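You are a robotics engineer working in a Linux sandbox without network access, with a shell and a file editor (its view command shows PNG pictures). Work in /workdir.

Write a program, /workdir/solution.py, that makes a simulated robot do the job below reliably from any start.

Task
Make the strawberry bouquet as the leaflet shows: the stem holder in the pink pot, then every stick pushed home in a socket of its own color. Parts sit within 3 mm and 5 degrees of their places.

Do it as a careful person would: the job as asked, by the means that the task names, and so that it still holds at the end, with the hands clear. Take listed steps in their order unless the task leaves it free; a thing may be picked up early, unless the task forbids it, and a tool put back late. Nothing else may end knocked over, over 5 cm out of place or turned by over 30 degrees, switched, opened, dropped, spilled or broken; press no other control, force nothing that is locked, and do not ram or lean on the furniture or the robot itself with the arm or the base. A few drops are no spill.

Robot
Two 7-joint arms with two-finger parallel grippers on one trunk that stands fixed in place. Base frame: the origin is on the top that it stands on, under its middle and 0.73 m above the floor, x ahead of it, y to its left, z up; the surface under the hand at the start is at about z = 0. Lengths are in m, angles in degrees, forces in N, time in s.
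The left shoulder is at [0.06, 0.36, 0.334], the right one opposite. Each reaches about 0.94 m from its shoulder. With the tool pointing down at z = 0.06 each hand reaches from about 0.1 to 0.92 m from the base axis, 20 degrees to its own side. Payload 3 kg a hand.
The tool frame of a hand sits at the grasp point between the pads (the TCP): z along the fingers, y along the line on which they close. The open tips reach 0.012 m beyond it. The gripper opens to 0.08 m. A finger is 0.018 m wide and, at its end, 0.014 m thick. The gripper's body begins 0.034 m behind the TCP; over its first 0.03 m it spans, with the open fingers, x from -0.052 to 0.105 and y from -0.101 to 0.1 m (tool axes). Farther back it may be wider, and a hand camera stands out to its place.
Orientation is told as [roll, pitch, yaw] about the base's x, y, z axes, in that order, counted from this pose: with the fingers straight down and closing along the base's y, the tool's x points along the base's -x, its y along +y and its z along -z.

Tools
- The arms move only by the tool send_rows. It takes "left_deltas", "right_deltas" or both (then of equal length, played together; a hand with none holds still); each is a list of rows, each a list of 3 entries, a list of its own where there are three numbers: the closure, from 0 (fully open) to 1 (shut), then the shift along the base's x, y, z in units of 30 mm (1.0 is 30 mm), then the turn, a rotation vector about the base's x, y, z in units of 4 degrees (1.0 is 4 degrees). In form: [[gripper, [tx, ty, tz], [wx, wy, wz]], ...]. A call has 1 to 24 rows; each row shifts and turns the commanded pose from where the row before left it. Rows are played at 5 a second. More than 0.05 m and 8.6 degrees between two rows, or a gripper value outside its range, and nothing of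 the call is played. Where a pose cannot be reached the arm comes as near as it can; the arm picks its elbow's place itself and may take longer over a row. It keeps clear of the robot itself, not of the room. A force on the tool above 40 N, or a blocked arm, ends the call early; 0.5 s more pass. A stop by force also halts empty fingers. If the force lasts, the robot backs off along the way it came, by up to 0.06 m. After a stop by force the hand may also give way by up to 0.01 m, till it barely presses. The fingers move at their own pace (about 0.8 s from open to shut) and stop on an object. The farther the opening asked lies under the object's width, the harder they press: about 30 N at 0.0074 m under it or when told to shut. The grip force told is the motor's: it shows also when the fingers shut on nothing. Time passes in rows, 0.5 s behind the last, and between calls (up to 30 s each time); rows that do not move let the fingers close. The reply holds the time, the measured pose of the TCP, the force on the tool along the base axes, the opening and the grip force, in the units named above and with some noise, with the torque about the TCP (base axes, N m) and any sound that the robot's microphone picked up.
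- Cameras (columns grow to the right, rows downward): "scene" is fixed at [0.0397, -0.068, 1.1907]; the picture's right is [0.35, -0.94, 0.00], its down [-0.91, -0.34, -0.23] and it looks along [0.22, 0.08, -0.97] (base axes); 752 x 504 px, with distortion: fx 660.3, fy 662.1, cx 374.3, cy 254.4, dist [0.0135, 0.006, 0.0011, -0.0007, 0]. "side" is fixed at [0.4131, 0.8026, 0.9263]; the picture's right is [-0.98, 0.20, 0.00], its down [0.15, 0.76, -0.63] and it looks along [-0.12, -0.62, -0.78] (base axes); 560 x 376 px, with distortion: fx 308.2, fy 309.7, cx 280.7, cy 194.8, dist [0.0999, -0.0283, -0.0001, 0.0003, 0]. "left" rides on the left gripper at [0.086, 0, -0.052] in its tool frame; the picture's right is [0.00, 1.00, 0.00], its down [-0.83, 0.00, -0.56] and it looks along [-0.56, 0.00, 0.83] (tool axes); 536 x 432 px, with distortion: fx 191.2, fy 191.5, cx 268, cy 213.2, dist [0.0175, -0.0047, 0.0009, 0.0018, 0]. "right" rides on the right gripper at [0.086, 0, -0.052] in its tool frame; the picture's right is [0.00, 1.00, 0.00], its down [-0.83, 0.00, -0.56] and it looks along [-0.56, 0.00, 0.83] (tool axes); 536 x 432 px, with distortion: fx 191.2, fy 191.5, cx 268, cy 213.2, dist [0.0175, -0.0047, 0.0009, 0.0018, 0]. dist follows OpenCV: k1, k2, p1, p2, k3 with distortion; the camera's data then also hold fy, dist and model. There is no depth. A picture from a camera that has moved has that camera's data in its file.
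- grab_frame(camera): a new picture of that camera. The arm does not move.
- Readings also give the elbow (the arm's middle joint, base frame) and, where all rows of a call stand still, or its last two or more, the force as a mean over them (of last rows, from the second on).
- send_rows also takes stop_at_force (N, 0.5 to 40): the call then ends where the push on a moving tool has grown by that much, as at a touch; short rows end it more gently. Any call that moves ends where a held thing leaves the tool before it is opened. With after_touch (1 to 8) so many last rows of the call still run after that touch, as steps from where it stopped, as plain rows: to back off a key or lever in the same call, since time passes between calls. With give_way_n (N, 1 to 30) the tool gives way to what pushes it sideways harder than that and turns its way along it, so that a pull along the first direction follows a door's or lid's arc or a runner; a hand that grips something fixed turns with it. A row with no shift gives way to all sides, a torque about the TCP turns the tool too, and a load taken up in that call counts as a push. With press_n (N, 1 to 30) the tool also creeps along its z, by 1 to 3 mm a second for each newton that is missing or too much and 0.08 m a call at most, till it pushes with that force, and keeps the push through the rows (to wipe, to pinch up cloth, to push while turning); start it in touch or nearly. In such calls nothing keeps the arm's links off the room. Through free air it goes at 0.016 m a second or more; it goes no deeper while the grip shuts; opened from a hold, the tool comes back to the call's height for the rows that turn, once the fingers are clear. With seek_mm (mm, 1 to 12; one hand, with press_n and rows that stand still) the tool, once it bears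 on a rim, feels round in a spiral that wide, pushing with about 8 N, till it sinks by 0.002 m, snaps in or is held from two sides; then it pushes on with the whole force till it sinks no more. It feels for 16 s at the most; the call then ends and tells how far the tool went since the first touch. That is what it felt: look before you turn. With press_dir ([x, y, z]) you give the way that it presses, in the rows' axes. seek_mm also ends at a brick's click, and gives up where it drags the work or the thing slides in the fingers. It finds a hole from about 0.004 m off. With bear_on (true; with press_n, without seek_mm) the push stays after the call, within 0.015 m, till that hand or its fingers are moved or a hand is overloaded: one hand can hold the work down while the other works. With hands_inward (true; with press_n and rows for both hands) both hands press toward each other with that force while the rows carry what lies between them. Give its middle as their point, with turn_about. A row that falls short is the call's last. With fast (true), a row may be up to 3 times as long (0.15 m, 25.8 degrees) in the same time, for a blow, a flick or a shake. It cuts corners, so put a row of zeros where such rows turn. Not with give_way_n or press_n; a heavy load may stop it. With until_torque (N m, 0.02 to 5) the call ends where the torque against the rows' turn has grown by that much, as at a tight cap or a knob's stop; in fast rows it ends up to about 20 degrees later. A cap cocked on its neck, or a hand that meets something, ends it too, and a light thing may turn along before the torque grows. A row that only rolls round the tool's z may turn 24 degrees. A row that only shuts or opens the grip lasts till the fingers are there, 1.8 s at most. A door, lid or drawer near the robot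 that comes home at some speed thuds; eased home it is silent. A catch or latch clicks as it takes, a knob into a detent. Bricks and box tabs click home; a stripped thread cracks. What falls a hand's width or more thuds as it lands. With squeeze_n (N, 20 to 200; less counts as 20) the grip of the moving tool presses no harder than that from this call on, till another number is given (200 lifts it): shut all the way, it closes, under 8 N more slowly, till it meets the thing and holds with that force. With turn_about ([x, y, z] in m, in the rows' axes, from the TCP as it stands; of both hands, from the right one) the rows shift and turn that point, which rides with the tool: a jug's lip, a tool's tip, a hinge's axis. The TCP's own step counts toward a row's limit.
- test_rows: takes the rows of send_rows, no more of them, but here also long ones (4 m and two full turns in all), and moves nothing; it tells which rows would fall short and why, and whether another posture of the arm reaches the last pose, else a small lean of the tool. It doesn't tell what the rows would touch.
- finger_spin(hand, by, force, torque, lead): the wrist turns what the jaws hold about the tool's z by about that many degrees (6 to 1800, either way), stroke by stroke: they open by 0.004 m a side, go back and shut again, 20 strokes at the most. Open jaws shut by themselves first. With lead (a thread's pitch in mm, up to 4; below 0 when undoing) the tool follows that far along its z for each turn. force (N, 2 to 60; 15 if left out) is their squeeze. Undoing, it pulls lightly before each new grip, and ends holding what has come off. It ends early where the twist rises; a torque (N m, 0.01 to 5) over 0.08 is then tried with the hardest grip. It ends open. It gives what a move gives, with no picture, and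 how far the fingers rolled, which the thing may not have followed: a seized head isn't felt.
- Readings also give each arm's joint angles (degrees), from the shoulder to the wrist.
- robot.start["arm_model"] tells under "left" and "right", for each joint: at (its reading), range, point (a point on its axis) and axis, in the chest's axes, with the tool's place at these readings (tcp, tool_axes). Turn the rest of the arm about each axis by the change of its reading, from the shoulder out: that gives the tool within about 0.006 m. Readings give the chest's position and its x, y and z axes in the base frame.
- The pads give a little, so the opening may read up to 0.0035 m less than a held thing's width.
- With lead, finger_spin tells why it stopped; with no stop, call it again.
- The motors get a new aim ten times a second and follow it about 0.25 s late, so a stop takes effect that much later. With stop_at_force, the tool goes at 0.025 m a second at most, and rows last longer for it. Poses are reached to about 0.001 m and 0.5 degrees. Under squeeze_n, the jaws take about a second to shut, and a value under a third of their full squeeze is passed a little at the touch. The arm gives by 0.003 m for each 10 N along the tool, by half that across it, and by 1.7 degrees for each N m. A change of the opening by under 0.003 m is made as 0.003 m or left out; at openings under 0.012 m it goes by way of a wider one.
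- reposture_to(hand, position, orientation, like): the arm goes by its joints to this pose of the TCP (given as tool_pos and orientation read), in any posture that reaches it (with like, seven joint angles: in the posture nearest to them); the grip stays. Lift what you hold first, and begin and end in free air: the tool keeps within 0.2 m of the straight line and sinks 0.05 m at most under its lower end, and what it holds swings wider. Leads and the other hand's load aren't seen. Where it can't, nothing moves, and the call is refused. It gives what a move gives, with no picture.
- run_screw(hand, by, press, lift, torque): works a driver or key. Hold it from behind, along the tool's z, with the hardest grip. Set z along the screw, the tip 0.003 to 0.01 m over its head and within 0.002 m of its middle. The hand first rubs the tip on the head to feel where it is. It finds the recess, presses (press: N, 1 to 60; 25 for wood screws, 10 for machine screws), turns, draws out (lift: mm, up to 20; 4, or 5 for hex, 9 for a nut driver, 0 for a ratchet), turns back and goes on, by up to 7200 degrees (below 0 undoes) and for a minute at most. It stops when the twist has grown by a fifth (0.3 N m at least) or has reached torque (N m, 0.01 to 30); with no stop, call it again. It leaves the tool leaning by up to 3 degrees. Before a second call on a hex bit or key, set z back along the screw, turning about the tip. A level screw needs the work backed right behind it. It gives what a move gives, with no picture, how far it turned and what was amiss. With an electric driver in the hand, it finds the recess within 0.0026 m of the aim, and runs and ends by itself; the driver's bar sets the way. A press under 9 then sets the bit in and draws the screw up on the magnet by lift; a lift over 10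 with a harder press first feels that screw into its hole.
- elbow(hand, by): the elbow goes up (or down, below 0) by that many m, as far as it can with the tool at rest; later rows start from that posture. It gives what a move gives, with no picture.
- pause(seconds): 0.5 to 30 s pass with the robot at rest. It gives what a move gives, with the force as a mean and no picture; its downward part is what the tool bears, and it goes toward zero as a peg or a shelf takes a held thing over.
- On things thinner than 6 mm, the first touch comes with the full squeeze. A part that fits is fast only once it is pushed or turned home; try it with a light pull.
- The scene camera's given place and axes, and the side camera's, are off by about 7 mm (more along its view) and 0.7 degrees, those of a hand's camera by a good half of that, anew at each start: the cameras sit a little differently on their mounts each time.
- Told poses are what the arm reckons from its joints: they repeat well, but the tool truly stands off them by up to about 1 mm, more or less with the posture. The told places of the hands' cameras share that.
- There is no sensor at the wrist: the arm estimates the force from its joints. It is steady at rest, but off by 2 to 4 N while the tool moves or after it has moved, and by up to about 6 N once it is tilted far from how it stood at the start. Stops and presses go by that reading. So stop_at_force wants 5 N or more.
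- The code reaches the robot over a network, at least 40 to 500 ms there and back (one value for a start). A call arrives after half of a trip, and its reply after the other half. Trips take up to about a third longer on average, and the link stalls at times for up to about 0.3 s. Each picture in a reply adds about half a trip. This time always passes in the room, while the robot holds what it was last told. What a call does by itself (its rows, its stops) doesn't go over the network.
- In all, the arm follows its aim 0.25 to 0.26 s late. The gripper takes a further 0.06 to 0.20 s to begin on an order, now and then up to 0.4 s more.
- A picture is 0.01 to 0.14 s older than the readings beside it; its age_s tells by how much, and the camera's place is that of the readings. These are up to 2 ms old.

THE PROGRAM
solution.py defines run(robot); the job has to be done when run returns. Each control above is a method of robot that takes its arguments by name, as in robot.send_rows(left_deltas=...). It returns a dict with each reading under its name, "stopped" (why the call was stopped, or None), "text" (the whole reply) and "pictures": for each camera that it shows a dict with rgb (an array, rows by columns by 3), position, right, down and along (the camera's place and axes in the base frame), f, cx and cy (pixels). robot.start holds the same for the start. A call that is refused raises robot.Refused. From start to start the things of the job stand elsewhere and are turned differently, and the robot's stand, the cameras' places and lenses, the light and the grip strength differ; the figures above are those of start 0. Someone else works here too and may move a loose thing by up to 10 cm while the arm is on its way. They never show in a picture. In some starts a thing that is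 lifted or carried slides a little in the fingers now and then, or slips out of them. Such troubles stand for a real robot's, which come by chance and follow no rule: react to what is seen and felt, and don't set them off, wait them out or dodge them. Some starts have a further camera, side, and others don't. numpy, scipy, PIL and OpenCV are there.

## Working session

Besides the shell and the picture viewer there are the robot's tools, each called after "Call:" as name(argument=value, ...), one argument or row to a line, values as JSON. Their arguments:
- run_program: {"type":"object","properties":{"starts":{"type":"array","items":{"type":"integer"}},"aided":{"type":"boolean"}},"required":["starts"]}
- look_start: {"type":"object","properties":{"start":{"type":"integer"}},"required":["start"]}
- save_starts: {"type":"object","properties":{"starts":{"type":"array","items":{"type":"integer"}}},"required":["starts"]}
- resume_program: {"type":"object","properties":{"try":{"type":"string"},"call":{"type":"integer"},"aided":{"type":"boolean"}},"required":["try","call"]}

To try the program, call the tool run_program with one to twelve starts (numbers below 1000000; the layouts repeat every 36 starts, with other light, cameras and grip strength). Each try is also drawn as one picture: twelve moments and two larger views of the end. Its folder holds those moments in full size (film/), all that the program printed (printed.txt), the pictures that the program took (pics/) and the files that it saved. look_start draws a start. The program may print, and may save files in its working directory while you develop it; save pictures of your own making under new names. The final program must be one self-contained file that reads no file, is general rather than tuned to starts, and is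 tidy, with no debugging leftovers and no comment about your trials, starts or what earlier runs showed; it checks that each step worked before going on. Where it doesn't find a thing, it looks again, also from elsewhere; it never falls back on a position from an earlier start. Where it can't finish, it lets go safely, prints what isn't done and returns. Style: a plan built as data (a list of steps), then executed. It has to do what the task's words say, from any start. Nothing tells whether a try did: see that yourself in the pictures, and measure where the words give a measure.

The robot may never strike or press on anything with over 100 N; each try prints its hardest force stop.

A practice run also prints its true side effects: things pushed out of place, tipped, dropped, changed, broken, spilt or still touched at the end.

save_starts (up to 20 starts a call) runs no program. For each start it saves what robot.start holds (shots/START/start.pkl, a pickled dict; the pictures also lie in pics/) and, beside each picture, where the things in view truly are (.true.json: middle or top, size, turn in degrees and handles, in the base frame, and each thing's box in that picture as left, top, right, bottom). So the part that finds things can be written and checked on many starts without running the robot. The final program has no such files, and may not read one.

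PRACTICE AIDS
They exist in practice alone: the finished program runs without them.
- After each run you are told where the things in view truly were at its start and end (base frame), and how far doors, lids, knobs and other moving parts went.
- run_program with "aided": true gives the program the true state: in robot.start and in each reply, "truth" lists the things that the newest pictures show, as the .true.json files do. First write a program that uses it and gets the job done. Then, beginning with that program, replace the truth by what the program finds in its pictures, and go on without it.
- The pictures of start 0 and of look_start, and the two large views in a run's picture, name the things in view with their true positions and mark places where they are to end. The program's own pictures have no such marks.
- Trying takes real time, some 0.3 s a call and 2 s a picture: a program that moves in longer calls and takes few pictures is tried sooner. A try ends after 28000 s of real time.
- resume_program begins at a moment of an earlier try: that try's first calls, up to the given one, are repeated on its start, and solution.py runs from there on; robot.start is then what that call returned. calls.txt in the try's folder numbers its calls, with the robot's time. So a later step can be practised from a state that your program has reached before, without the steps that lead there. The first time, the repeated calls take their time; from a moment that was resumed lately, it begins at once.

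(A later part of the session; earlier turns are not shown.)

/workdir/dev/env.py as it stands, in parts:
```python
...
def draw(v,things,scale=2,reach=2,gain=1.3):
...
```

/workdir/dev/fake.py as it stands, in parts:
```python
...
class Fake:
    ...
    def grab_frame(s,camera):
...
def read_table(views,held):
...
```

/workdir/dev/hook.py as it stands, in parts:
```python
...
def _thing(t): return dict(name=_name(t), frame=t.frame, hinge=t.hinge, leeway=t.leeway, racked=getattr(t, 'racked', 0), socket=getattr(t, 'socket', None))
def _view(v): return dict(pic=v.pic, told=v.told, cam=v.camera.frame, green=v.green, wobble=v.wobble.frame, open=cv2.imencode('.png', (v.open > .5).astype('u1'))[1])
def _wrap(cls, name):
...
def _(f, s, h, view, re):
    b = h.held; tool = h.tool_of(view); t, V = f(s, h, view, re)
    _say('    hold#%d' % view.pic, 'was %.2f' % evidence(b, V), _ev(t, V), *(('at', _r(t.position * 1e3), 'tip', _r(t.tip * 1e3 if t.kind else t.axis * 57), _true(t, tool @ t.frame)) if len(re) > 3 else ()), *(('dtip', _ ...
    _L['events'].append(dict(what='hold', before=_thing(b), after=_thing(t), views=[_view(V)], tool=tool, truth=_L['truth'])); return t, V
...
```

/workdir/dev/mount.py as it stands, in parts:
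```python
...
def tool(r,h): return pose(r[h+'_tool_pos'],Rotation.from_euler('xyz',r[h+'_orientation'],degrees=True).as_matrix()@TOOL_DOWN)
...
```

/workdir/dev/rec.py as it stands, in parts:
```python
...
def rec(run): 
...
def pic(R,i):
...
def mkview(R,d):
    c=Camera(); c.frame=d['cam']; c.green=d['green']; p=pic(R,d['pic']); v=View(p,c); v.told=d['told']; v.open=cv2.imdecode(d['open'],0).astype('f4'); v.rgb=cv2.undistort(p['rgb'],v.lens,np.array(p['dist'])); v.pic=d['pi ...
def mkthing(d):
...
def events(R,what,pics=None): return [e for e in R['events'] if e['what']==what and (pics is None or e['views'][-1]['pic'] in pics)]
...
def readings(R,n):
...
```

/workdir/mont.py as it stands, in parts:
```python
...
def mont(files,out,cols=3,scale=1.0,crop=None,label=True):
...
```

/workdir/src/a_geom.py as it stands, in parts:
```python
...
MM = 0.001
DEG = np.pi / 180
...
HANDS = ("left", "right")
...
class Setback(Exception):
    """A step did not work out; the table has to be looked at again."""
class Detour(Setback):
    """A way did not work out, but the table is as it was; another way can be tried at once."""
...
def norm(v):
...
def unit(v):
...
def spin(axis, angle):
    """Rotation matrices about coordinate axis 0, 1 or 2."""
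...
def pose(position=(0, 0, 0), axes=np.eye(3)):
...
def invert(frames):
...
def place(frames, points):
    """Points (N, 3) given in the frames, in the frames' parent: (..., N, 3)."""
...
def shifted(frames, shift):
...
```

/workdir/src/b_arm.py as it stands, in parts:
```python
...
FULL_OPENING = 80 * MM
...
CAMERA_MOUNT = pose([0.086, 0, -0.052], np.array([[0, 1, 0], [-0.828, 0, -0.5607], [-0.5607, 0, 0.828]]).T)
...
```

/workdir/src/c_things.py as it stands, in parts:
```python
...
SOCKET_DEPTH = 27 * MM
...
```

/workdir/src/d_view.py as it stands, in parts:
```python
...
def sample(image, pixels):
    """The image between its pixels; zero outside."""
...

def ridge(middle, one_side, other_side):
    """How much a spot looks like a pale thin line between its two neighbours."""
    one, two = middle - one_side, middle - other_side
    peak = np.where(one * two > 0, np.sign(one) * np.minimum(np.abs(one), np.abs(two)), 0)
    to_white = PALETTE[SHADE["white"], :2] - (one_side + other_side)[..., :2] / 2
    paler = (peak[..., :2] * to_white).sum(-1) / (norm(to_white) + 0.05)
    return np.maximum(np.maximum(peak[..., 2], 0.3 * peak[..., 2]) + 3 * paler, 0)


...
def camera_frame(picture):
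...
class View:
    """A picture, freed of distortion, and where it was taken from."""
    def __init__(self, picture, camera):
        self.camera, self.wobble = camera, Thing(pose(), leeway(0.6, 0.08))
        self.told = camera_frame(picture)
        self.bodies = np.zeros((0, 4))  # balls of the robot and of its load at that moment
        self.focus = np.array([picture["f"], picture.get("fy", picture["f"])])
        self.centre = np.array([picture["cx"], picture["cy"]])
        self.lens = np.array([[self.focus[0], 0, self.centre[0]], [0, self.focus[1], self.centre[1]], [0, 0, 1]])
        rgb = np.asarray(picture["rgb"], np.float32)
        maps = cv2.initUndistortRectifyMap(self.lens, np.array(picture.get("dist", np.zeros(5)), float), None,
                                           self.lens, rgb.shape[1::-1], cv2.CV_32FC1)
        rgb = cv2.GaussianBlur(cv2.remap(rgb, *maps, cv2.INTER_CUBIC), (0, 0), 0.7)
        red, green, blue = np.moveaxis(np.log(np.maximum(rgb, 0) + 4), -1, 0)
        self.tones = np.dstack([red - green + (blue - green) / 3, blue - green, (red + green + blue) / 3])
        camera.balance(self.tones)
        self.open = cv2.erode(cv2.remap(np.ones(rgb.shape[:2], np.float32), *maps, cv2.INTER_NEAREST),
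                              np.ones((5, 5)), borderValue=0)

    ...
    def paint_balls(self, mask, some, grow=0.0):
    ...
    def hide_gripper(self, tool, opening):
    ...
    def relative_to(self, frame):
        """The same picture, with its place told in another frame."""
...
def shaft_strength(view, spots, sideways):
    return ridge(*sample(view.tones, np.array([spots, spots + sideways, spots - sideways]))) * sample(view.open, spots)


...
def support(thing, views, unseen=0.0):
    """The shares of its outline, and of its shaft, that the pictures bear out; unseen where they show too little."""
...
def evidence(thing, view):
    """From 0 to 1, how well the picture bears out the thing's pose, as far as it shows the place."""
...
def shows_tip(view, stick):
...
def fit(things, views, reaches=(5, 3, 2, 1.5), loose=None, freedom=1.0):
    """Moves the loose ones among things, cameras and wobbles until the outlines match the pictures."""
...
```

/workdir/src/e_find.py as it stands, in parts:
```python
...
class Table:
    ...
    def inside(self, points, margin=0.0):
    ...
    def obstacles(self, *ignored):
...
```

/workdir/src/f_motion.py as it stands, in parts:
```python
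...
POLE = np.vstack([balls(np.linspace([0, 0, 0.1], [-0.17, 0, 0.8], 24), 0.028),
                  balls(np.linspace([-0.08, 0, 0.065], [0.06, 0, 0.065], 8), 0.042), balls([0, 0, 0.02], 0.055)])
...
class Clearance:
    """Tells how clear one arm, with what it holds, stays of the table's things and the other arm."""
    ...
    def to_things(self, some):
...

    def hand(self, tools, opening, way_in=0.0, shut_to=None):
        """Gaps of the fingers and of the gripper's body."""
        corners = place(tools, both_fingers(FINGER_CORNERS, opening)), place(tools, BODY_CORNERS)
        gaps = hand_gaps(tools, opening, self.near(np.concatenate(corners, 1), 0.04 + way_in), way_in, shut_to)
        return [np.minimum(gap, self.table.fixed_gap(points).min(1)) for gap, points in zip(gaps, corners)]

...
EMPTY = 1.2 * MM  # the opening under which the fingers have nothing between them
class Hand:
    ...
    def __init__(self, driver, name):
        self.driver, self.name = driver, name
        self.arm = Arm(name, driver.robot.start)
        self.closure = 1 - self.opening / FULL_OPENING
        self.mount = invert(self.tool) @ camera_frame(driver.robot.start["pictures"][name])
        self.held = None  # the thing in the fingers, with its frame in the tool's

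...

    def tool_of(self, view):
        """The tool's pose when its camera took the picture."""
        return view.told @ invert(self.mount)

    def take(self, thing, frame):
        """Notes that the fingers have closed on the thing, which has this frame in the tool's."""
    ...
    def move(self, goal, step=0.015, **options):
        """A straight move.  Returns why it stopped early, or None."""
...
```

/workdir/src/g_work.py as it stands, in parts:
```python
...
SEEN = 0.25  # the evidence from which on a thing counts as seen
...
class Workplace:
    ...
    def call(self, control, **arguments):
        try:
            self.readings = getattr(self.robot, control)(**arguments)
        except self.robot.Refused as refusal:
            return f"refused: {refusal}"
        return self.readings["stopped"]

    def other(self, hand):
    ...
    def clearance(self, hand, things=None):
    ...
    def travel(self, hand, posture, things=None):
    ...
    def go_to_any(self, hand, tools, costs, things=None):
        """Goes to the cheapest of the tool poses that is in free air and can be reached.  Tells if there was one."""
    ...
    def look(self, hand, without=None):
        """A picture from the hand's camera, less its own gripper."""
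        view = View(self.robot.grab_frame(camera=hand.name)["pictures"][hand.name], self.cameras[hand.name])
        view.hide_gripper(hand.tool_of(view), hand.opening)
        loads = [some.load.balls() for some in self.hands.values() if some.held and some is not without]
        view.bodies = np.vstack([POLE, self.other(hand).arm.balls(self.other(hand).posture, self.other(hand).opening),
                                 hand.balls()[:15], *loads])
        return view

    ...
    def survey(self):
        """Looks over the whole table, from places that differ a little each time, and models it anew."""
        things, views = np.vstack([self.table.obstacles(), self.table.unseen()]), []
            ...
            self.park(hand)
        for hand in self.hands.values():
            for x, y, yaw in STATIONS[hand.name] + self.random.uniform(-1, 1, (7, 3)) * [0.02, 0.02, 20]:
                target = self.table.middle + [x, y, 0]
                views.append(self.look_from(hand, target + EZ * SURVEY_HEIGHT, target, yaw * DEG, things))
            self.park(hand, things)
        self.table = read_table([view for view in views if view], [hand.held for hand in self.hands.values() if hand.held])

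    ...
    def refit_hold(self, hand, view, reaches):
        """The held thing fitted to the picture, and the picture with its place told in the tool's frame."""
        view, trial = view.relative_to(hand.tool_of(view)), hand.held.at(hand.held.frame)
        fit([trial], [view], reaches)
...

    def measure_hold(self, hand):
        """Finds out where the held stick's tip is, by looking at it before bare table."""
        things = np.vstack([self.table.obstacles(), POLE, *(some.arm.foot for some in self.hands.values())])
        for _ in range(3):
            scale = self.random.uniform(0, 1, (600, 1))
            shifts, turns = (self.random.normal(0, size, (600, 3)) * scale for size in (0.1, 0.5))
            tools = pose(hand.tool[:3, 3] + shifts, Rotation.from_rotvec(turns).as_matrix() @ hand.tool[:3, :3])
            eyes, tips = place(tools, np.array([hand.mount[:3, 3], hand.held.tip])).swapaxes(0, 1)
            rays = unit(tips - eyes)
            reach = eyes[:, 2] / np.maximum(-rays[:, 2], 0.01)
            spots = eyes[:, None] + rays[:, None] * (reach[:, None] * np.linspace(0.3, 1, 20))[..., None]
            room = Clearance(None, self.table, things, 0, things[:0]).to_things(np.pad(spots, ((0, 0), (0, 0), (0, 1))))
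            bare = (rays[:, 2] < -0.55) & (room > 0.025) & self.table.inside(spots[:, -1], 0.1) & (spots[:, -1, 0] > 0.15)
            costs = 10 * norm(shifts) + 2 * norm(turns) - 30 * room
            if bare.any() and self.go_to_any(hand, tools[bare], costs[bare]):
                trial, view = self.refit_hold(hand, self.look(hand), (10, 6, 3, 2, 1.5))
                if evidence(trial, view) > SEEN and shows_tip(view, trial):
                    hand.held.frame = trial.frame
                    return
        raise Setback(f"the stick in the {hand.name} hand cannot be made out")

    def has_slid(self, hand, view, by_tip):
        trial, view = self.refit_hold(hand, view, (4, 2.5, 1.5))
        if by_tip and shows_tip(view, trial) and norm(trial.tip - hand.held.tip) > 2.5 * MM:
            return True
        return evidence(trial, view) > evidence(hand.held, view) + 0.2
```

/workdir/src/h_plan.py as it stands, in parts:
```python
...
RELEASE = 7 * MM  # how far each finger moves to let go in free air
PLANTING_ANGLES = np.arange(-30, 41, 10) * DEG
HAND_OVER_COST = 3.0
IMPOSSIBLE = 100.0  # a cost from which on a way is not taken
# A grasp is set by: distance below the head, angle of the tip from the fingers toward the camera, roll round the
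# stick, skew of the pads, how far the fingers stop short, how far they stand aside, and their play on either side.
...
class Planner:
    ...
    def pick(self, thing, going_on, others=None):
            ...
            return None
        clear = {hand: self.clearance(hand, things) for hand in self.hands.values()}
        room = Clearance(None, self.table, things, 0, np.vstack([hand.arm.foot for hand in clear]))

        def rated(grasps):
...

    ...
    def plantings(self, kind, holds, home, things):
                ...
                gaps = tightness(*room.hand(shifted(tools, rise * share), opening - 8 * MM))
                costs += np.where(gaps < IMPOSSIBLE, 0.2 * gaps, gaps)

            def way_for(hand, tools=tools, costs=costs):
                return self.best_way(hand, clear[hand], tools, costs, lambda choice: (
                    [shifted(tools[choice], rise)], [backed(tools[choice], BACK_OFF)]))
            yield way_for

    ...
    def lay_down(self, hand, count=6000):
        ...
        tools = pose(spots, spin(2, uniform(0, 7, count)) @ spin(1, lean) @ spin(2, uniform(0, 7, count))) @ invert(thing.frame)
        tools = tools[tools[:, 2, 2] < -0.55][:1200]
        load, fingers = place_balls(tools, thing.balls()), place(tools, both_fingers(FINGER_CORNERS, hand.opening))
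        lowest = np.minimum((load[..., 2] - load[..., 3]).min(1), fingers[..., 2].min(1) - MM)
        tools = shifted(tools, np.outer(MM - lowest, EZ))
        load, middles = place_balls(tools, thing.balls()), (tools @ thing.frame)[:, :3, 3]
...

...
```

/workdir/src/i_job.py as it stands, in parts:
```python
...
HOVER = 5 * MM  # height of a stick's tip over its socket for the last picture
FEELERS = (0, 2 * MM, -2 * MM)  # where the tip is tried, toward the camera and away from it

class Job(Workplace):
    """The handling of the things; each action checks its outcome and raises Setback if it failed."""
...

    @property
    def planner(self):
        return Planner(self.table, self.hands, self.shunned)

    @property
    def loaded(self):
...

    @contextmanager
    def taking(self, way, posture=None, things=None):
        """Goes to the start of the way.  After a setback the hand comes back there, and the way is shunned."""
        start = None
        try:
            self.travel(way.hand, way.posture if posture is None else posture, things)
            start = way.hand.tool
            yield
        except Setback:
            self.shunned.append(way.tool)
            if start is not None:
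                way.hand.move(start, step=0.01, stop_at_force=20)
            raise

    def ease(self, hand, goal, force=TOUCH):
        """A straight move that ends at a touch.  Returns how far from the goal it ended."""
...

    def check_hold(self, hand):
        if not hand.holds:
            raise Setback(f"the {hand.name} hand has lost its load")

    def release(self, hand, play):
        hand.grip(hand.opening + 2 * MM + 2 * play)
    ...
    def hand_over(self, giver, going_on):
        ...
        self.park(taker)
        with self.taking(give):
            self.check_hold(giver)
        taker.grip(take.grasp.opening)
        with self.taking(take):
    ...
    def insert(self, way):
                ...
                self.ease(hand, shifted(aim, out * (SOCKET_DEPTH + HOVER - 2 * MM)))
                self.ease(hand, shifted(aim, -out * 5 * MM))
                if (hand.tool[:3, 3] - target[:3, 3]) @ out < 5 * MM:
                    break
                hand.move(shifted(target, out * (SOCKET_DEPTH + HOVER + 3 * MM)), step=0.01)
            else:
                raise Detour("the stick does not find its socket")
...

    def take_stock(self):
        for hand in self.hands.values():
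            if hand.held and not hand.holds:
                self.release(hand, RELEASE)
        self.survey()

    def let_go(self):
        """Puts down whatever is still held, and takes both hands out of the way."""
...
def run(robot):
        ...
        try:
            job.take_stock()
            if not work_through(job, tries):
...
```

View /workdir/v/a.png

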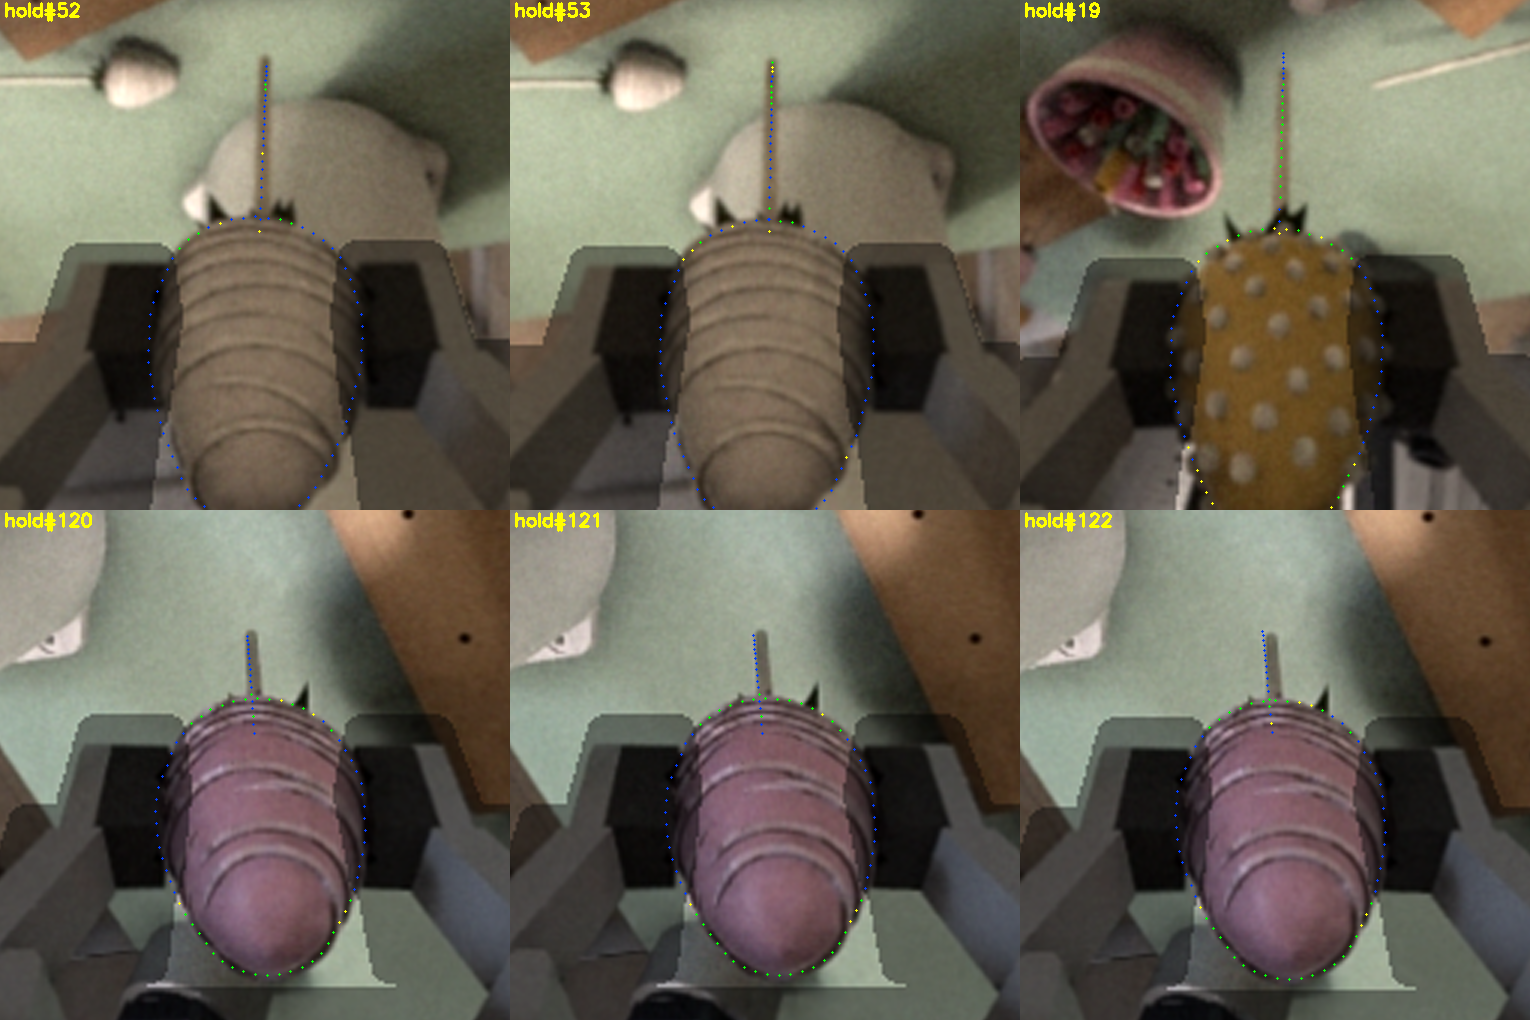

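```bash
cd /workdir; ls runs/015_start6 runs/015_start6/film; cat runs/015_start6/printed.txt | head -5; ls runs/015_start6/pics | tail -4; python3 - <<'E'
exec(open('/workdir/dev/rec.py').read())
R=rec('015_start6')
for x in R['truth'][:40]:
    if 'heart' in x['name'] or 'holder' in x['name'] or 'gold' in x['name']: print({k:v for k,v in x.items() if k not in('box',)})
R=rec('015_start3')
e=events(R,'stop')[0]; print(e['text'], R['calls'][e['calls']-1][2]['text'][:600])
E
cat src/a_geom.py | sed -n 1,60p; sed -n 20,60p src/b_arm.py
```

```text
runs/015_start6:
calls.txt
film
film.png
log.txt
pics
printed.txt
rec.pkl
solution.py

runs/015_start6/film:
00_0s.png
01_36s.png
02_69s.png
03_109s.png
04_141s.png
05_199s.png
06_255s.png
07_357s.png
08_445s.png
09_617s.png
10_726s.png
11_826s.png
Setback: the holder is not seen to sit in the pot.
Setback: a thing has moved.
Another way is needed: the stick has slid in the fingers.
Setback: the stick in the right hand cannot be made out.
Traceback (most recent call last):
543_right.json
543_right.png
546_right.json
546_right.png
{'name': 'stem holder', 'centre': [0.323, -0.037, 0.078], 'size': [0.109, 0.109, 0.055], 'yaw': 116.0, 'tilt': 0, 'foot_top_z': [0.05, 0.105]}
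{'name': 'gold strawberry skewer', 'centre': [0.324, -0.04, 0.15], 'size': [0.034, 0.034, 0.143], 'yaw': 153.0, 'tilt': 3, 'foot_top_z': [0.078, 0.223]}
{'name': 'chocolate heart pick', 'centre': [0.348, -0.091, 0.129], 'size': [0.036, 0.012, 0.156], 'yaw': 29.0, 'tilt': 25, 'foot_top_z': [0.055, 0.203]}
stopped (left hand): the held thing left the tool; the commanded pose is now the measured one time_s: 264.2
left_tool_pos: [0.5857, 0.425, 0.526]
left_orientation: [-4.9, 4.3, -9.3]
left_force: [-1.7, 2.3, 1.3]
left_moment: [-0.15, -0.34, -0.04]
left_opening: 0.0153
left_grip_force: 0.0
left_joint angles: [44.4, -0.8, -52.2, 89.4, 2.8, 96.6, -16.8]
left_elbow: [0.1379, 0.3751, 0.6509]
right_tool_pos: [0.5805, -0.3407, 0.5341]
right_orientation: [3.3, 4.0, -1.4]
right_force: [0.9, 1.6, 0.9]
right_moment: [-0.12, 0.07, 0.04]
right_opening: 0.0799
right_grip_force: 0.1
right_joint angles: [46.3, -4.4, -43.4, 91.8, 0.6, 95.1, 4.7]
right_elbow: [0.126, -0.3729, 0.654]
chest position: [-0.00
"""Builds the strawberry bouquet: the stem holder into the pot, then every stick into its socket.

The hand cameras survey the table and a model of it is kept up to date.  For each stick a short
list of steps (pick, hand over, insert) is planned against that model and then carried out; every
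step is checked by sight or by feel, and a step that fails leads to a new look and a new plan.
"""
import copy
import itertools
from contextlib import contextmanager, suppress
from dataclasses import dataclass, field, replace
from functools import cache, cached_property

import cv2
import numpy as np
from scipy import ndimage, optimize
from scipy.spatial import cKDTree
from scipy.spatial.transform import Rotation

MM = 0.001
DEG = np.pi / 180
EX, EY, EZ = np.eye(3)
HANDS = ("left", "right")
OTHER = {"left": "right", "right": "left"}


class Setback(Exception):
    """A step did not work out; the table has to be looked at again."""


class Detour(Setback):
    """A way did not work out, but the table is as it was; another way can be tried at once."""


# ---------------------------------------------------------------------------- geometry
# Poses are 4 x 4 matrices; most helpers take whole stacks of them.

def norm(v):
    return np.linalg.norm(v, axis=-1)


def unit(v):
    v = np.asarray(v, float)
    return v / np.maximum(norm(v), 1e-12)[..., None]


def across(v, axis):
    """The part of v at right angles to a unit axis."""
    return v - axis * np.sum(v * axis, axis=-1, keepdims=True)


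def angle_between(a, b):
    return np.arccos(np.clip(np.sum(unit(a) * unit(b), axis=-1), -1, 1))


def heading(azimuth, elevation=0.0):
    flat = np.cos(elevation)
    return np.stack(np.broadcast_arrays(flat * np.cos(azimuth), flat * np.sin(azimuth), np.sin(elevation)), -1)


def spin(axis, angle):
    [74, 112, -15, 15, -86, -51], [20, 80, -6, 6, -103, -70], [-45, 45, -45, 45, -165, -111],
    [-26, 26, -95, 95, -163, -118]]) * MM
# Boxes of a finger, with y counted from its pad.
FINGER_BOXES = np.array([[-9, 9, 0, 14, -6, 12], [-10, 10, 1, 20, -18, -6], [-11, 11, 4, 27, -36, -18]]) * MM
BODY_CORNERS, FINGER_CORNERS = (np.vstack([grid(box[:2], box[2:4], box[4:]) for box in boxes])
                                for boxes in (BODY_BOXES, FINGER_BOXES))
BODY_BALLS = np.vstack([
    balls(grid([0], span(-84, 84, 28), [-54, -80, -106]), 25), balls([[-35, 0, -58], [-35, 0, -76]], 25),
    balls([94, 0, -68], 23), balls([[35, 0, -95], [50, 0, -88], [65, 0, -81]], 10),
    balls([0, 0, -138], 52), balls([[0, -68, -140], [0, 68, -140]], 30)]) * MM
FINGER_BALLS = np.array([[0, 7, 4, 11], [0, 10, -8, 11], [0, 16, -20, 12], [0, 17, -30, 12]]) * MM
# The camera's frame (right, down, along) in the tool frame, as built.
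CAMERA_MOUNT = pose([0.086, 0, -0.052], np.array([[0, 1, 0], [-0.828, 0, -0.5607], [-0.5607, 0, 0.828]]).T)


def both_fingers(points, opening):
    """Points or balls of one finger, for both fingers at one or more openings."""
    one = points + np.multiply.outer(opening, np.eye(points.shape[1])[1] / 2)[..., None, :]
    return np.concatenate([one, one * (1 - 2 * np.eye(points.shape[1])[1])], -2)


def hand_balls(opening):
    return np.vstack([BODY_BALLS, both_fingers(FINGER_BALLS, opening)])


def hand_gaps(tools, opening, things, way_in=0.0, shut_to=None):
    """Least distance of the fingers and of the body from the balls, for each tool pose.

    way_in adds the room swept while coming in along the tool's z, shut_to that swept by closing.
    """
    fingers, body = np.full((2, len(tools)), 0.04)
    outer, inner = (np.broadcast_to(gap, len(tools)).astype(np.float32) / 2
                    for gap in (opening, opening if shut_to is None else shut_to))
    chunk = max(1, 200000 // max(len(things), 1))
    for first in range(0, len(tools), chunk):
        local = place(invert(tools[first:first + chunk]), things[:, :3]).astype(np.float32)
        x, y, z = local[..., 0], np.abs(local[..., 1]), local[..., 2]
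        reach = things[:, 3] + 0.04
        which, ball = np.nonzero((x > -0.053 - reach) & (x < 0.112 + reach) & (y < 0.103 + reach)
                                 & (z < 0.012 + reach) & (z > -0.165 - way_in - reach))
        x, y, z, which = x[which, ball], y[which, ball], z[which, ball], which + first
```

```bash
cd /workdir; cat >> dev/mount.py <<'E'
print(np.sort(norm((A@x-b).reshape(-1,3)))[-6:]*1e3)
E
python3 dev/mount.py 015_start3 | tail -1;  python3 dev/mount.py 015_start6 | tail -1
python3 - <<'E'
import re
def sub(f,a,b,n=1):
    s=open(f).read(); assert s.count(a)>=1,(f,a); open(f,'w').write(s.replace(a,b))
open('dev/sub.py','w').write('''def sub(f,a,b):
    f='/workdir/'+f; s=open(f).read(); assert s.count(a)==1,(f,s.count(a),a); open(f,'w').write(s.replace(a,b))
''')
exec(open('dev/sub.py').read())
sub('src/b_arm.py','CAMERA_MOUNT = pose([0.086, 0, -0.052], np.array([[0, 1, 0], [-0.828, 0, -0.5607], [-0.5607, 0, 0.828]]).T)',
 'CAMERA_MOUNT = pose([0.0863, 0, -0.052], spin(1, -34 * DEG) @ spin(2, 90 * DEG))')
sub('src/f_motion.py','''        self.mount = invert(self.tool) @ camera_frame(driver.robot.start["pictures"][name])
''','')
sub('src/f_motion.py','''    def tool_of(self, view):
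        """The tool's pose when its camera took the picture."""
        return view.told @ invert(self.mount)

''','')
sub('src/g_work.py','''        """A picture from the hand's camera, less its own gripper."""
        view = View(self.robot.grab_frame(camera=hand.name)["pictures"][hand.name], self.cameras[hand.name])
        view.hide_gripper(hand.tool_of(view), hand.opening)
''','''        """A picture from the hand's camera, less its own gripper; its place is reckoned from the tool's."""
        view = View(self.robot.grab_frame(camera=hand.name)["pictures"][hand.name], self.cameras[hand.name])
        view.told = hand.tool @ CAMERA_MOUNT
        view.hide_gripper(hand.tool, hand.opening)
''')
sub('src/g_work.py','view.relative_to(hand.tool_of(view))','view.relative_to(hand.tool)')
sub('dev/hook.py','tool = h.tool_of(view)','tool = h.tool')
E
python3 -c "
exec(open('dev/env.py').read()); print(CAMERA_MOUNT)"; grep -n "mount\b\|tool_of" src/*.py dev/fake.py; cat dev/fake.py
```

```text
[0.515 0.586 0.631 0.709 0.749 0.898]
[0.573 0.584 0.632 0.644 0.731 0.976]
[[ 0.    -0.829 -0.559  0.086]
 [ 1.     0.     0.     0.   ]
 [ 0.    -0.559  0.829 -0.052]
 [ 0.     0.     0.     1.   ]]
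src/g_work.py:138:            eyes, tips = place(tools, np.array([hand.mount[:3, 3], hand.held.tip])).swapaxes(0, 1)
# runs solution.py on a purely kinematic robot with the vision's verdicts stubbed: catches slips in the code
import sys,os,time,pickle; sys.path.insert(0,'/workdir')
from lib0 import load
exec(compile(open('/workdir/solution.py').read(),'solution.py','exec'))
_e=open('/workdir/dev/env.py').read(); exec(_e[_e.index('def load_table'):_e.index('def top_map')])
K=int(sys.argv[1]); os.makedirs(f'/tmp/fake{K}',exist_ok=True); os.chdir(f'/tmp/fake{K}')
class Fake:
    class Refused(Exception): pass
    def __init__(s,k): s.start=load(k); s.r=dict(s.start); s.arms={h:Arm(h,s.start) for h in HANDS}; s.want=0
    def q(s,h): return np.array(s.r[h+'_joint angles'])*DEG*s.arms[h].sense
    def put(s,h,q):
        s.r=dict(s.r); T=s.arms[h].tool(q); s.r[h+'_tool_pos']=T[:3,3]; s.r[h+'_orientation']=Rotation.from_matrix(T[:3,:3]@TOOL_DOWN).as_euler('xyz',degrees=True); s.r[h+'_joint angles']=q/DEG*s.arms[h].sense; s.r['time_s']+=1; s.r['pictures']={}
    def reposture_to(s,hand,position,orientation,like): s.put(hand,np.array(like)*DEG*s.arms[hand].sense); return s.r
    def send_rows(s,**kw):
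        for h in HANDS:
            R=kw.get(h+'_deltas')
            if R:
                assert len(R)<=24 and all(norm(np.array(r[1]))*.03<=.05 and norm(np.array(r[2]))*4<=8.6 for r in R)
                T=s.arms[h].tool(s.q(h)); G=pose(T[:3,3]+.03*np.sum([r[1] for r in R],0),Rotation.from_rotvec(4*DEG*np.sum([r[2] for r in R],0)).as_matrix()@T[:3,:3])
                t=s.arms[h].follow(s.q(h),G)
                if t is None: print('NOFOLLOW'); i,q=s.arms[h].solve(G,slack=0); t=[q[np.argmin(norm(q-s.q(h)))]]
                s.put(h,t[-1]); s.r[h+'_opening']=.08*(1-R[-1][0]) if R[-1][0]<1 else s.want if s.r[h+'_opening']>s.want+.002 else s.r[h+'_opening']
        return s.r
    def grab_frame(s,camera):
        p=dict(s.start['pictures'][camera]); T=s.arms[camera].tool(s.q(camera))@CAMERA_MOUNT; p.update(position=T[:3,3],right=T[:3,0],down=T[:3,1],along=T[:3,2]); return dict(pictures={camera:p})
F=Fake(K); _T=[]
def read_table(views,held):
    if not _T: _T.append(load_table(K))
    return _T[0]
_fit,_evi,_st=fit,evidence,shows_tip
def fit(things,views,*a,**k): _fit([t.at(t.frame) for t in things],views[-1:],(2,))
def evidence(t,v): _evi(t,v); return .6
def shows_tip(v,t): _st(v,t); return True
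_co=Job.close_on
def co(s,w,*a): F.want=float(w.grasp.width)-.001; return _co(s,w,*a)
Job.close_on=co
run(F)
```

```bash
cd /workdir; python3 - <<'E'
exec(open('dev/sub.py').read())
# dark shafts
sub('src/d_view.py','''def ridge(middle, one_side, other_side):
    """How much a spot looks like a pale thin line between its two neighbours."""''','''def ridge(middle, one_side, other_side, shaded=False):
    """How much a spot looks like a pale thin line between its two neighbours; a shaded line may be the darker."""''')
sub('src/d_view.py','np.maximum(peak[..., 2], 0.3 * peak[..., 2])','np.maximum(peak[..., 2], (-0.5 if shaded else 0.3) * peak[..., 2])')
sub('src/d_view.py','''    return ridge(*sample(view.tones, np.array([spots, spots + sideways, spots - sideways]))) * sample(view.open, spots)''',
'''    tones = sample(view.tones, np.array([spots, spots + sideways, spots - sideways]))
    return ridge(*tones, view.shaded) * sample(view.open, spots)''')
sub('src/d_view.py','''        self.bodies = np.zeros((0, 4))  # balls of the robot and of its load at that moment
''','''        self.bodies = np.zeros((0, 4))  # balls of the robot and of its load at that moment
        self.shaded = False  # whether shafts may lie in a shadow that misses the ground behind them
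''')
s=open('src/g_work.py').read()
a=s.index('    def measure_hold'); b=s.index('    def has_slid')
s=s[:a]+'''    def measure_hold(self, hand):
        """Finds out where the held stick's tip is, by looking at it before bare table."""
        things = np.vstack([self.table.obstacles(), POLE, *(some.arm.foot for some in self.hands.values())])
        clear = Clearance(None, self.table, things, 0, things[:0])
        for attempt in range(4):
            scale = self.random.uniform(min(attempt / 3, 0.6), 1, (600, 1))
            shifts, turns = (self.random.normal(0, size, (600, 3)) * scale for size in (0.1, 0.5))
            tools = pose(hand.tool[:3, 3] + shifts, Rotation.from_rotvec(turns).as_matrix() @ hand.tool[:3, :3])
            eyes = place(tools, CAMERA_MOUNT[None, :3, 3])
            rays = unit(place(tools, np.linspace(hand.held.position, hand.held.tip, 4)[1:]) - eyes)
            ground = eyes + rays * eyes[..., 2:] / np.maximum(-rays[..., 2:], 0.01)
            spots = np.linspace(0.7 * eyes + 0.3 * ground, ground, 16, axis=2)
            room = clear.to_things(np.pad(spots, [(0, 0)] * 3 + [(0, 1)]))
            bare = (rays[:, -1, 2] < -0.55) & (room[:, -1] > 0.025) & self.table.inside(ground[:, -1], 0.1) & (ground[:, -1, 0] > 0.15)
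            costs = 10 * norm(shifts) + 2 * norm(turns) - 20 * room.sum(1)
            if bare.any() and self.go_to_any(hand, tools[bare], costs[bare]):
                view = self.look(hand)
                view.shaded = True
                trial, view = self.refit_hold(hand, view, (10, 6, 3, 2, 1.5))
                if evidence(trial, view) > SEEN and shows_tip(view, trial):
                    hand.held.frame = trial.frame
                    return
        raise Setback(f"the stick in the {hand.name} hand cannot be made out")

'''+s[b:]
open('src/g_work.py','w').write(s)
sub('src/g_work.py','''        return self.readings["stopped"]
''','''        for hand in self.hands.values():
            if hand.held and (hand.opening < EMPTY or f"({hand.name} hand): the held thing left" in str(self.readings["stopped"])):
                hand.held = None
                raise Setback(f"the {hand.name} hand has lost its load")
        return self.readings["stopped"]
''')
sub('dev/hook.py','green=v.green,','green=v.green, shaded=v.shaded,')
sub('dev/rec.py',"v.told=d['told'];","v.told=d['told']; v.shaded=d.get('shaded',False);")
E
cat > dev/t_hold.py <<'E'
exec(open('/workdir/dev/rec.py').read())
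for run in sys.argv[1:]:
  R=rec(run)
  for e in events(R,'hold'):
    if e['before']['name']=='holder' or any(f['views'][-1]['pic']==e['views'][-1]['pic'] for f in events(R,'find')): continue
    out=[]
    for sh in (False,True):
        v=mkview(R,e['views'][-1]); v.shaded=sh; t=mkthing(e['before']); fit([t],[v],(10,6,3,2,1.5))
        out.append('%.2f %s %s %s'%(evidence(t,v),np.round(support(t,[v],.5),2),'T' if shows_tip(v,t) else '-',np.round(t.tip*1e3,1)))
    print(v.pic,e['before']['name'],' | '.join(out))
E
python3 dev/t_hold.py 015_start3 015_start6
```

```text
19 gold 0.51 [0.55 0.42] - [-10.7   2.4 117.8] | 0.61 [0.54 0.73] - [-16.9   2.4 116.6]
20 gold 0.52 [0.56 0.44] - [-16.2   2.8 116.5] | 0.62 [0.57 0.72] T [-16.6   2.6 116.5]
21 gold 0.55 [0.58 0.5 ] T [-13.9   3.  116.9] | 0.62 [0.57 0.71] T [-14.3   2.7 116.9]
25 gold 0.61 [0.59 0.63] - [-12.9   0.1 116.9] | 0.63 [0.6  0.69] - [-12.7   0.1 117. ]
26 gold 0.60 [0.59 0.62] T [-15.8   0.5 116.4] | 0.65 [0.59 0.78] T [-15.7   0.3 116.4]
31 white 0.70 [0.67 0.76] T [ -1.1   0.5 117.7] | 0.70 [0.67 0.76] T [ -1.1   0.5 117.7]
52 white 0.19 [0.19 0.18] - [-21.5   3.2 115.1] | 0.35 [0.16 0.72] T [-17.4   2.9 115.6]
53 white 0.18 [0.16 0.22] T [-18.9   2.8 115.4] | 0.33 [0.15 0.7 ] T [-18.    2.7 115.5]
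54 white 0.18 [0.13 0.27] - [-14.8  10.5 115.8] | 0.32 [0.16 0.63] T [-18.    2.8 115.5]
69 white 0.11 [0.12 0.09] T [-22.7   0.8 113.9] | 0.11 [0.12 0.09] T [-22.8   0.8 113.9]
70 white 0.11 [0.12 0.08] - [-19.9  -6.2 114.3] | 0.11 [0.12 0.09] - [-12.6  -1.9 115.7]
71 white 0.10 [0.11 0.09] - [-19.8   4.4 114.5] | 0.11 [0.11 0.09] - [-19.8   4.3 114.5]
88 white 0.47 [0.29 0.81] T [  1.6  -0.4 117.3] | 0.47 [0.29 0.81] T [  1.6  -0.4 117.3]
95 white 0.56 [0.46 0.76] T [ 43.3  -0.6 109.7] | 0.56 [0.46 0.76] T [ 43.3  -0.6 109.7]
117 white 0.45 [0.28 0.8 ] T [-16.6   1.  117.5] | 0.45 [0.28 0.8 ] T [-16.6   1.  117.5]
120 white 0.41 [0.4  0.43] T [ 14.4   0.4 119.7] | 0.41 [0.39 0.44] T [ 14.4   0.4 119.6]
121 white 0.36 [0.3  0.48] - [-13.5  -0.2 117.9] | 0.48 [0.31 0.82] T [-17.7  -0.2 117.2]
122 white 0.40 [0.32 0.55] T [-19.2   0.2 117.1] | 0.50 [0.32 0.84] T [-17.8  -0.2 117.3]
126 white 0.67 [0.63 0.75] - [-21.4  -2.2 116.7] | 0.67 [0.63 0.75] - [-21.2  -2.3 116.8]
127 white 0.48 [0.44 0.55] T [-18.9  -2.3 116.9] | 0.55 [0.43 0.79] T [-18.8  -2.4 116.9]
33 gold 0.57 [0.45 0.82] T [ 22.5   0.8 115.2] | 0.57 [0.45 0.82] T [ 22.5   0.8 115.2]
38 white 0.38 [0.16 0.82] T [ 38.2   1.9 110.6] | 0.38 [0.17 0.82] T [ 40.    2.3 110. ]
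43 white 0.72 [0.71 0.76] T [-38.3  -1.6 109.1] | 0.72 [0.71 0.76] T [-38.3  -1.6 109.1]
49 white 0.65 [0.64 0.66] T [-38.8  -0.9 111. ] | 0.64 [0.63 0.66] T [-38.8  -0.7 111. ]
56 white 0.42 [0.32 0.62] T [66.5 10.2 92.4] | 0.41 [0.31 0.62] T [66.5 10.2 92.4]
76 red 0.77 [0.82 0.67] T [-71.8  -1.9 129.3] | 0.77 [0.82 0.67] T [-71.8  -1.9 129.3]
83 red 0.84 [0.81 0.92] T [-34.3  -0.4 143.8] | 0.84 [0.81 0.92] T [-34.3  -0.4 143.8]
90 red 0.77 [0.73 0.87] T [-48.8  -1.2 139.4] | 0.77 [0.73 0.86] T [-48.8  -1.1 139.5]
97 red 0.69 [0.62 0.81] T [-10.6  -0.4 148.5] | 0.70 [0.64 0.8 ] T [ -9.9  -0.8 148.5]
102 pink 0.62 [0.63 0.6 ] T [-12.5  -1.1  87.6] | 0.62 [0.63 0.62] T [-12.5  -1.2  87.5]
104 pink 0.66 [0.65 0.67] - [-11.5  -2.2  87.5] | 0.65 [0.65 0.66] - [-11.5  -2.2  87.5]
105 pink 0.65 [0.65 0.64] T [-11.9  -2.1  87.5] | 0.64 [0.65 0.64] T [-11.9  -2.1  87.5]
110 pink 0.61 [0.57 0.68] T [-15.   -0.1  86.5] | 0.59 [0.55 0.67] T [-14.9  -0.3  86.6]
115 pink 0.62 [0.62 0.63] T [-28.1   0.8  83.3] | 0.61 [0.62 0.61] T [-28.2   0.7  83.4]
120 pink 0.55 [0.74 0.16] - [-29.4  -1.   83.4] | 0.67 [0.71 0.6 ] T [-27.5  -0.1  84.2]
121 pink 0.58 [0.76 0.21] - [-29.8  -2.2  83.3] | 0.68 [0.73 0.59] T [-28.2  -0.2  84. ]
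122 pink 0.55 [0.73 0.19] - [-27.1  -2.5  84.4] | 0.68 [0.7  0.62] T [-27.6   0.   84.1]
```

```bash
cd /workdir; python3 - <<'E'
exec(open('dev/sub.py').read())
sub('src/g_work.py','''                hand.held = None
                raise Setback(f"the {hand.name} hand has lost its load")''','''                hand.held, hand.closure = None, 1 - hand.opening / FULL_OPENING
                raise Setback(f"the {hand.name} hand has lost its load")''')
sub('src/f_motion.py','''    @property
    def holds(self):
        return self.held is not None and self.opening > EMPTY

''','')
s=open('src/i_job.py').read()
s=s.replace('''    def check_hold(self, hand):
        if not hand.holds:
            raise Setback(f"the {hand.name} hand has lost its load")

''','')
s=s.replace('''        with self.taking(give):
            self.check_hold(giver)
''','''        self.go_to_start(give)
''')
import re
s=re.sub(r' *self\.check_hold\([a-z.]*\)\n','',s)
s=s.replace('''    def take_stock(self):
        for hand in self.hands.values():
            if hand.held and not hand.holds:
                self.release(hand, RELEASE)
        self.survey()

''','').replace('job.take_stock()','job.survey()')
open('src/i_job.py','w').write(s)
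sub('src/i_job.py','''    @contextmanager
    def taking(self, way, posture=None, things=None):
        """Goes to the start of the way.  After a setback the hand comes back there, and the way is shunned."""
        start = None
        try:
            self.travel(way.hand, way.posture if posture is None else posture, things)
            start = way.hand.tool
            yield
        except Setback:
            self.shunned.append(way.tool)
            if start is not None:
                way.hand.move(start, step=0.01, stop_at_force=20)
            raise
''','''    def go_to_start(self, way, posture=None):
        try:
            self.travel(way.hand, way.posture if posture is None else posture)
        except Setback:
            self.shunned.append(way.tool)
            raise

    @contextmanager
    def taking(self, way, posture=None):
        """Goes to the start of the way.  After a setback the hand comes back there, and the way is shunned."""
        self.go_to_start(way, posture)
        start = way.hand.tool
        try:
            yield
        except Setback:
            self.shunned.append(way.tool)
            way.hand.move(start, step=0.01, stop_at_force=20)
            raise
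''')
sub('src/i_job.py','''                self.ease(hand, shifted(aim, -out * 5 * MM))
                if (hand.tool[:3, 3] - target[:3, 3]) @ out < 5 * MM:
                    break
                hand.move(shifted(target, out * (SOCKET_DEPTH + HOVER + 3 * MM)), step=0.01)
''','''                short = self.ease(hand, shifted(aim, -out * OVERSHOOT))
                if 0 < short < OVERSHOOT + 4 * MM:
                    break
                hand.move(shifted(aim, out * (SOCKET_DEPTH + HOVER + 3 * MM)), step=0.01)
                if not short:
                    raise Detour("the stick finds no bottom")
''')
sub('src/i_job.py','FEELERS = (','OVERSHOOT = 7 * MM  # how far beyond its place a thing is aimed, so that a touch ends the move\nFEELERS = (')
sub('src/h_plan.py','''                costs += np.where(gaps < IMPOSSIBLE, 0.2 * gaps, gaps)
''','''                costs += np.where(gaps < IMPOSSIBLE, 0.2 * gaps, gaps)
            eyes = place(shifted(tools, rise), CAMERA_MOUNT[None, :3, 3])
            sight_lines = mouth + (eyes - mouth) * np.linspace(0.15, 0.8, 12)[:, None]
            costs += HIDDEN_COST * (room.to_points(sight_lines) < 3 * MM)
''')
sub('src/h_plan.py','''        clear = {hand: self.clearance(hand, things) for hand in self.hands.values()}
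        room = Clearance(None, self.table, things, 0, np.vstack([hand.arm.foot for hand in clear]))
        for hold in holds:''','''        mouth = place(home, np.array([[0, 0, SOCKET_DEPTH - kind.length]]))
        clear = {hand: self.clearance(hand, things) for hand in self.hands.values()}
        room = Clearance(None, self.table, things, 0, np.vstack([hand.arm.foot for hand in clear]))
        for hold in holds:''')
sub('src/h_plan.py','HAND_OVER_COST = 3.0\n','HAND_OVER_COST = 3.0\nHIDDEN_COST = 1.5  # of a socket that the hand\'s camera will not see\n')
sub('src/f_motion.py','''    def hand(self, tools, opening, way_in''','''    def to_points(self, points):
        return self.to_things(np.concatenate([points, 0 * points[..., :1]], -1))

    def hand(self, tools, opening, way_in''')
sub('src/g_work.py','clear.to_things(np.pad(spots, [(0, 0)] * 3 + [(0, 1)]))','clear.to_points(spots)')
sub('src/h_plan.py','''        tools = tools[tools[:, 2, 2] < -0.55][:1200]
''','''        tools = tools[tools[:, 2, 2] < -0.55][:1200]
        if len(tools) == 0:
            return None
''')
E
cat >> dev/rec.py <<'E'
class _Replay:
    class Refused(Exception): pass
    def __init__(s,R): s.R=R; s.start=R['start']
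    def grab_frame(s,camera): return dict(pictures={camera:pic(s.R,s.n)})
def survey_of(R,e,fresh=False):
    """the views of a recorded survey, the held things and the table before it"""
    P=_Replay(R); W=Job(P); n=0; V=[]
    S=events(R,'survey'); i=[x['calls'] for x in S].index(e['calls'])
    if i and not fresh:
        for h in HANDS: W.cameras[h].frame,W.cameras[h].green=S[i-1]['cams'][h]
    for h,d in zip(HANDS,e['held']):
        if d: W.hands[h].held=mkthing(d)
    for c,kw,rep in R['calls'][:e['calls']]:
        if c!='grab_frame': W.readings=rep; continue
        n+=1
        if n>=e['pics'][0]:
            P.n=n; v=W.look(W.hands[kw['camera']]); v.paint_balls(v.open,v.bodies,MM); p=pic(R,n); v.rgb=cv2.undistort(p['rgb'],v.lens,np.array(p['dist'])); v.pic=n; v.truth=rep.get('truth'); V.append(v)
    return V,[h.held for h in W.hands.values() if h.held]
E
cat > dev/t_surv.py <<'E'
exec(open('/workdir/dev/rec.py').read())
R=rec(sys.argv[1]); e=events(R,'survey')[int(sys.argv[2])]; V,held=survey_of(R,e)
t0=time.time(); T=read_table(V,held); print('%.1fs'%(time.time()-t0),'seated',T.seated,[h.kind and h.kind.colour for h in held])
print(' '.join('%s%s:%.2f'%(s.kind.colour[0],s.socket if s.socket is not None else 'R' if s.racked else str(np.round(s.position*1e3).astype(int)).replace(' ',','),s.score) for s in T.sticks)); print(np.round(T.rest,2).tolist())
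if len(sys.argv)>3: mont([draw(V[int(i)],T.things(),1.4) for i in sys.argv[3:]],'/workdir/v/a.png',2)
E
python3 dev/t_surv.py 015_start6 -1 4 5 11 13; python3 dev/t_surv.py 015_start6 -2;  python3 dev/t_surv.py 015_start3 -2; python3 dev/t_surv.py 015_start3 -1
```

```text
6.7s seated True ['pink']
r6:0.89 r7:0.88 r8:0.86 pR:0.83 w3:0.82 p16:0.81 w2:0.81 p12:0.82 p11:0.82 w4:0.73 w1:0.59 r5:0.58 p[400,193,,16]:0.59 p[370,107,,17]:0.53 p[275,,43,,16]:0.49
[[0.45, 0.28], [0.12, 0.0], [0.12, 0.0], [0.12, 0.0], [0.12, 0.0], [0.12, 0.0], [0.12, 0.0], [0.12, 0.0], [0.12, 0.0], [0.12, 0.0], [0.12, 0.0], [0.12, 0.0], [0.12, 0.0], [0.12, 0.02], [0.12, 0.01], [0.12, 0.01], [0.12, 0.01], [0.12, 0.04]]
6.6s seated True []
rR:0.84 pR:0.83 pR:0.83 pR:0.82 pR:0.82 pR:0.81 w4:0.81 w2:0.81 w3:0.76 g0:0.70 w1:0.54 r[,516,-293,,,,7]:0.64 p[400,192,,16]:0.61 p[370,106,,17]:0.61 r[,214,-273,,,,7]:0.56 p[276,,43,,16]:0.54 r[,477,-118,,,,7]:0.51
[[0.12, 0.0], [0.12, 0.0], [0.12, 0.0], [0.12, 0.0], [0.12, 0.03], [0.12, 0.01], [0.12, 0.01], [0.12, 0.01], [0.12, 0.01], [0.12, 0.01], [0.12, 0.01], [0.12, 0.01], [0.12, 0.0], [0.12, 0.0], [0.12, 0.0], [0.12, 0.0], [0.12, 0.07], [0.12, 0.08], [0.12, 0.11], [0.12, 0.12], [0.12, 0.05], [0.12, 0.09], [0.12, 0.08], [0.12, 0.0], [0.12, 0.13], [0.12, 0.05], [0.12, 0.09], [0.12, 0.05], [0.12, 0.05], [0.12, 0.03], [0.12, 0.02]]
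6.8s seated True []
rR:0.87 pR:0.85 rR:0.84 pR:0.84 pR:0.83 pR:0.83 pR:0.81 pR:0.81 w4:0.80 w2:0.79 rR:0.75 g0:0.73 r[,497,-113,,,,7]:0.64 p[373,298,,17]:0.62 p[298,,96,,17]:0.59 w[81,23,17]:0.50 w[556,666,118]:0.13
[[0.12, 0.16], [0.12, 0.11], [0.12, 0.05], [0.12, 0.15], [0.12, 0.1], [0.12, 0.0], [0.12, 0.07], [0.12, 0.1], [0.12, 0.09], [0.12, 0.06], [0.12, 0.07], [0.12, 0.08], [0.12, 0.06], [0.12, 0.0], [0.12, 0.0], [0.12, 0.0], [0.12, 0.0], [0.12, 0.0], [0.12, 0.0], [0.12, 0.0], [0.12, 0.0], [0.12, 0.01], [0.12, 0.01], [0.12, 0.01], [0.12, 0.02], [0.12, 0.01], [0.12, 0.01], [0.12, 0.01], [0.12, 0.01], [0.12, 0.02], [0.12, 0.04], [0.12, 0.03], [0.12, 0.03], [0.12, 0.06], [0.12, 0.05], [0.12, 0.04], [0.12, 0.04], [0.12, 0.05], [0.12, 0.04], [0.12, 0.06], [0.12, 0.06], [0.12, 0.05], [0.12, 0.05], [0.12, 0.04], [0.12, 0.05]]
7.1s seated True []
rR:0.87 pR:0.83 pR:0.83 pR:0.83 pR:0.82 pR:0.82 pR:0.81 w2:0.80 rR:0.79 rR:0.77 w4:0.76 g0:0.63 p[372,298,,17]:0.62 r[,497,-113,,,,7]:0.60 p[298,,97,,17]:0.58 w[81,23,17]:0.41
[[0.12, 0.11], [0.12, 0.18], [0.12, 0.1], [0.12, 0.13], [0.12, 0.0], [0.12, 0.13], [0.12, 0.12], [0.12, 0.12], [0.12, 0.09], [0.12, 0.09], [0.12, 0.1], [0.12, 0.0], [0.12, 0.03], [0.12, 0.12], [0.12, 0.11], [0.12, 0.03], [0.12, 0.02], [0.12, 0.03], [0.12, 0.03], [0.12, 0.01], [0.12, 0.01], [0.12, 0.01], [0.12, 0.0], [0.12, 0.01], [0.12, 0.01], [0.12, 0.01], [0.12, 0.02], [0.12, 0.0], [0.12, 0.0], [0.12, 0.0], [0.12, 0.0], [0.12, 0.08]]
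```

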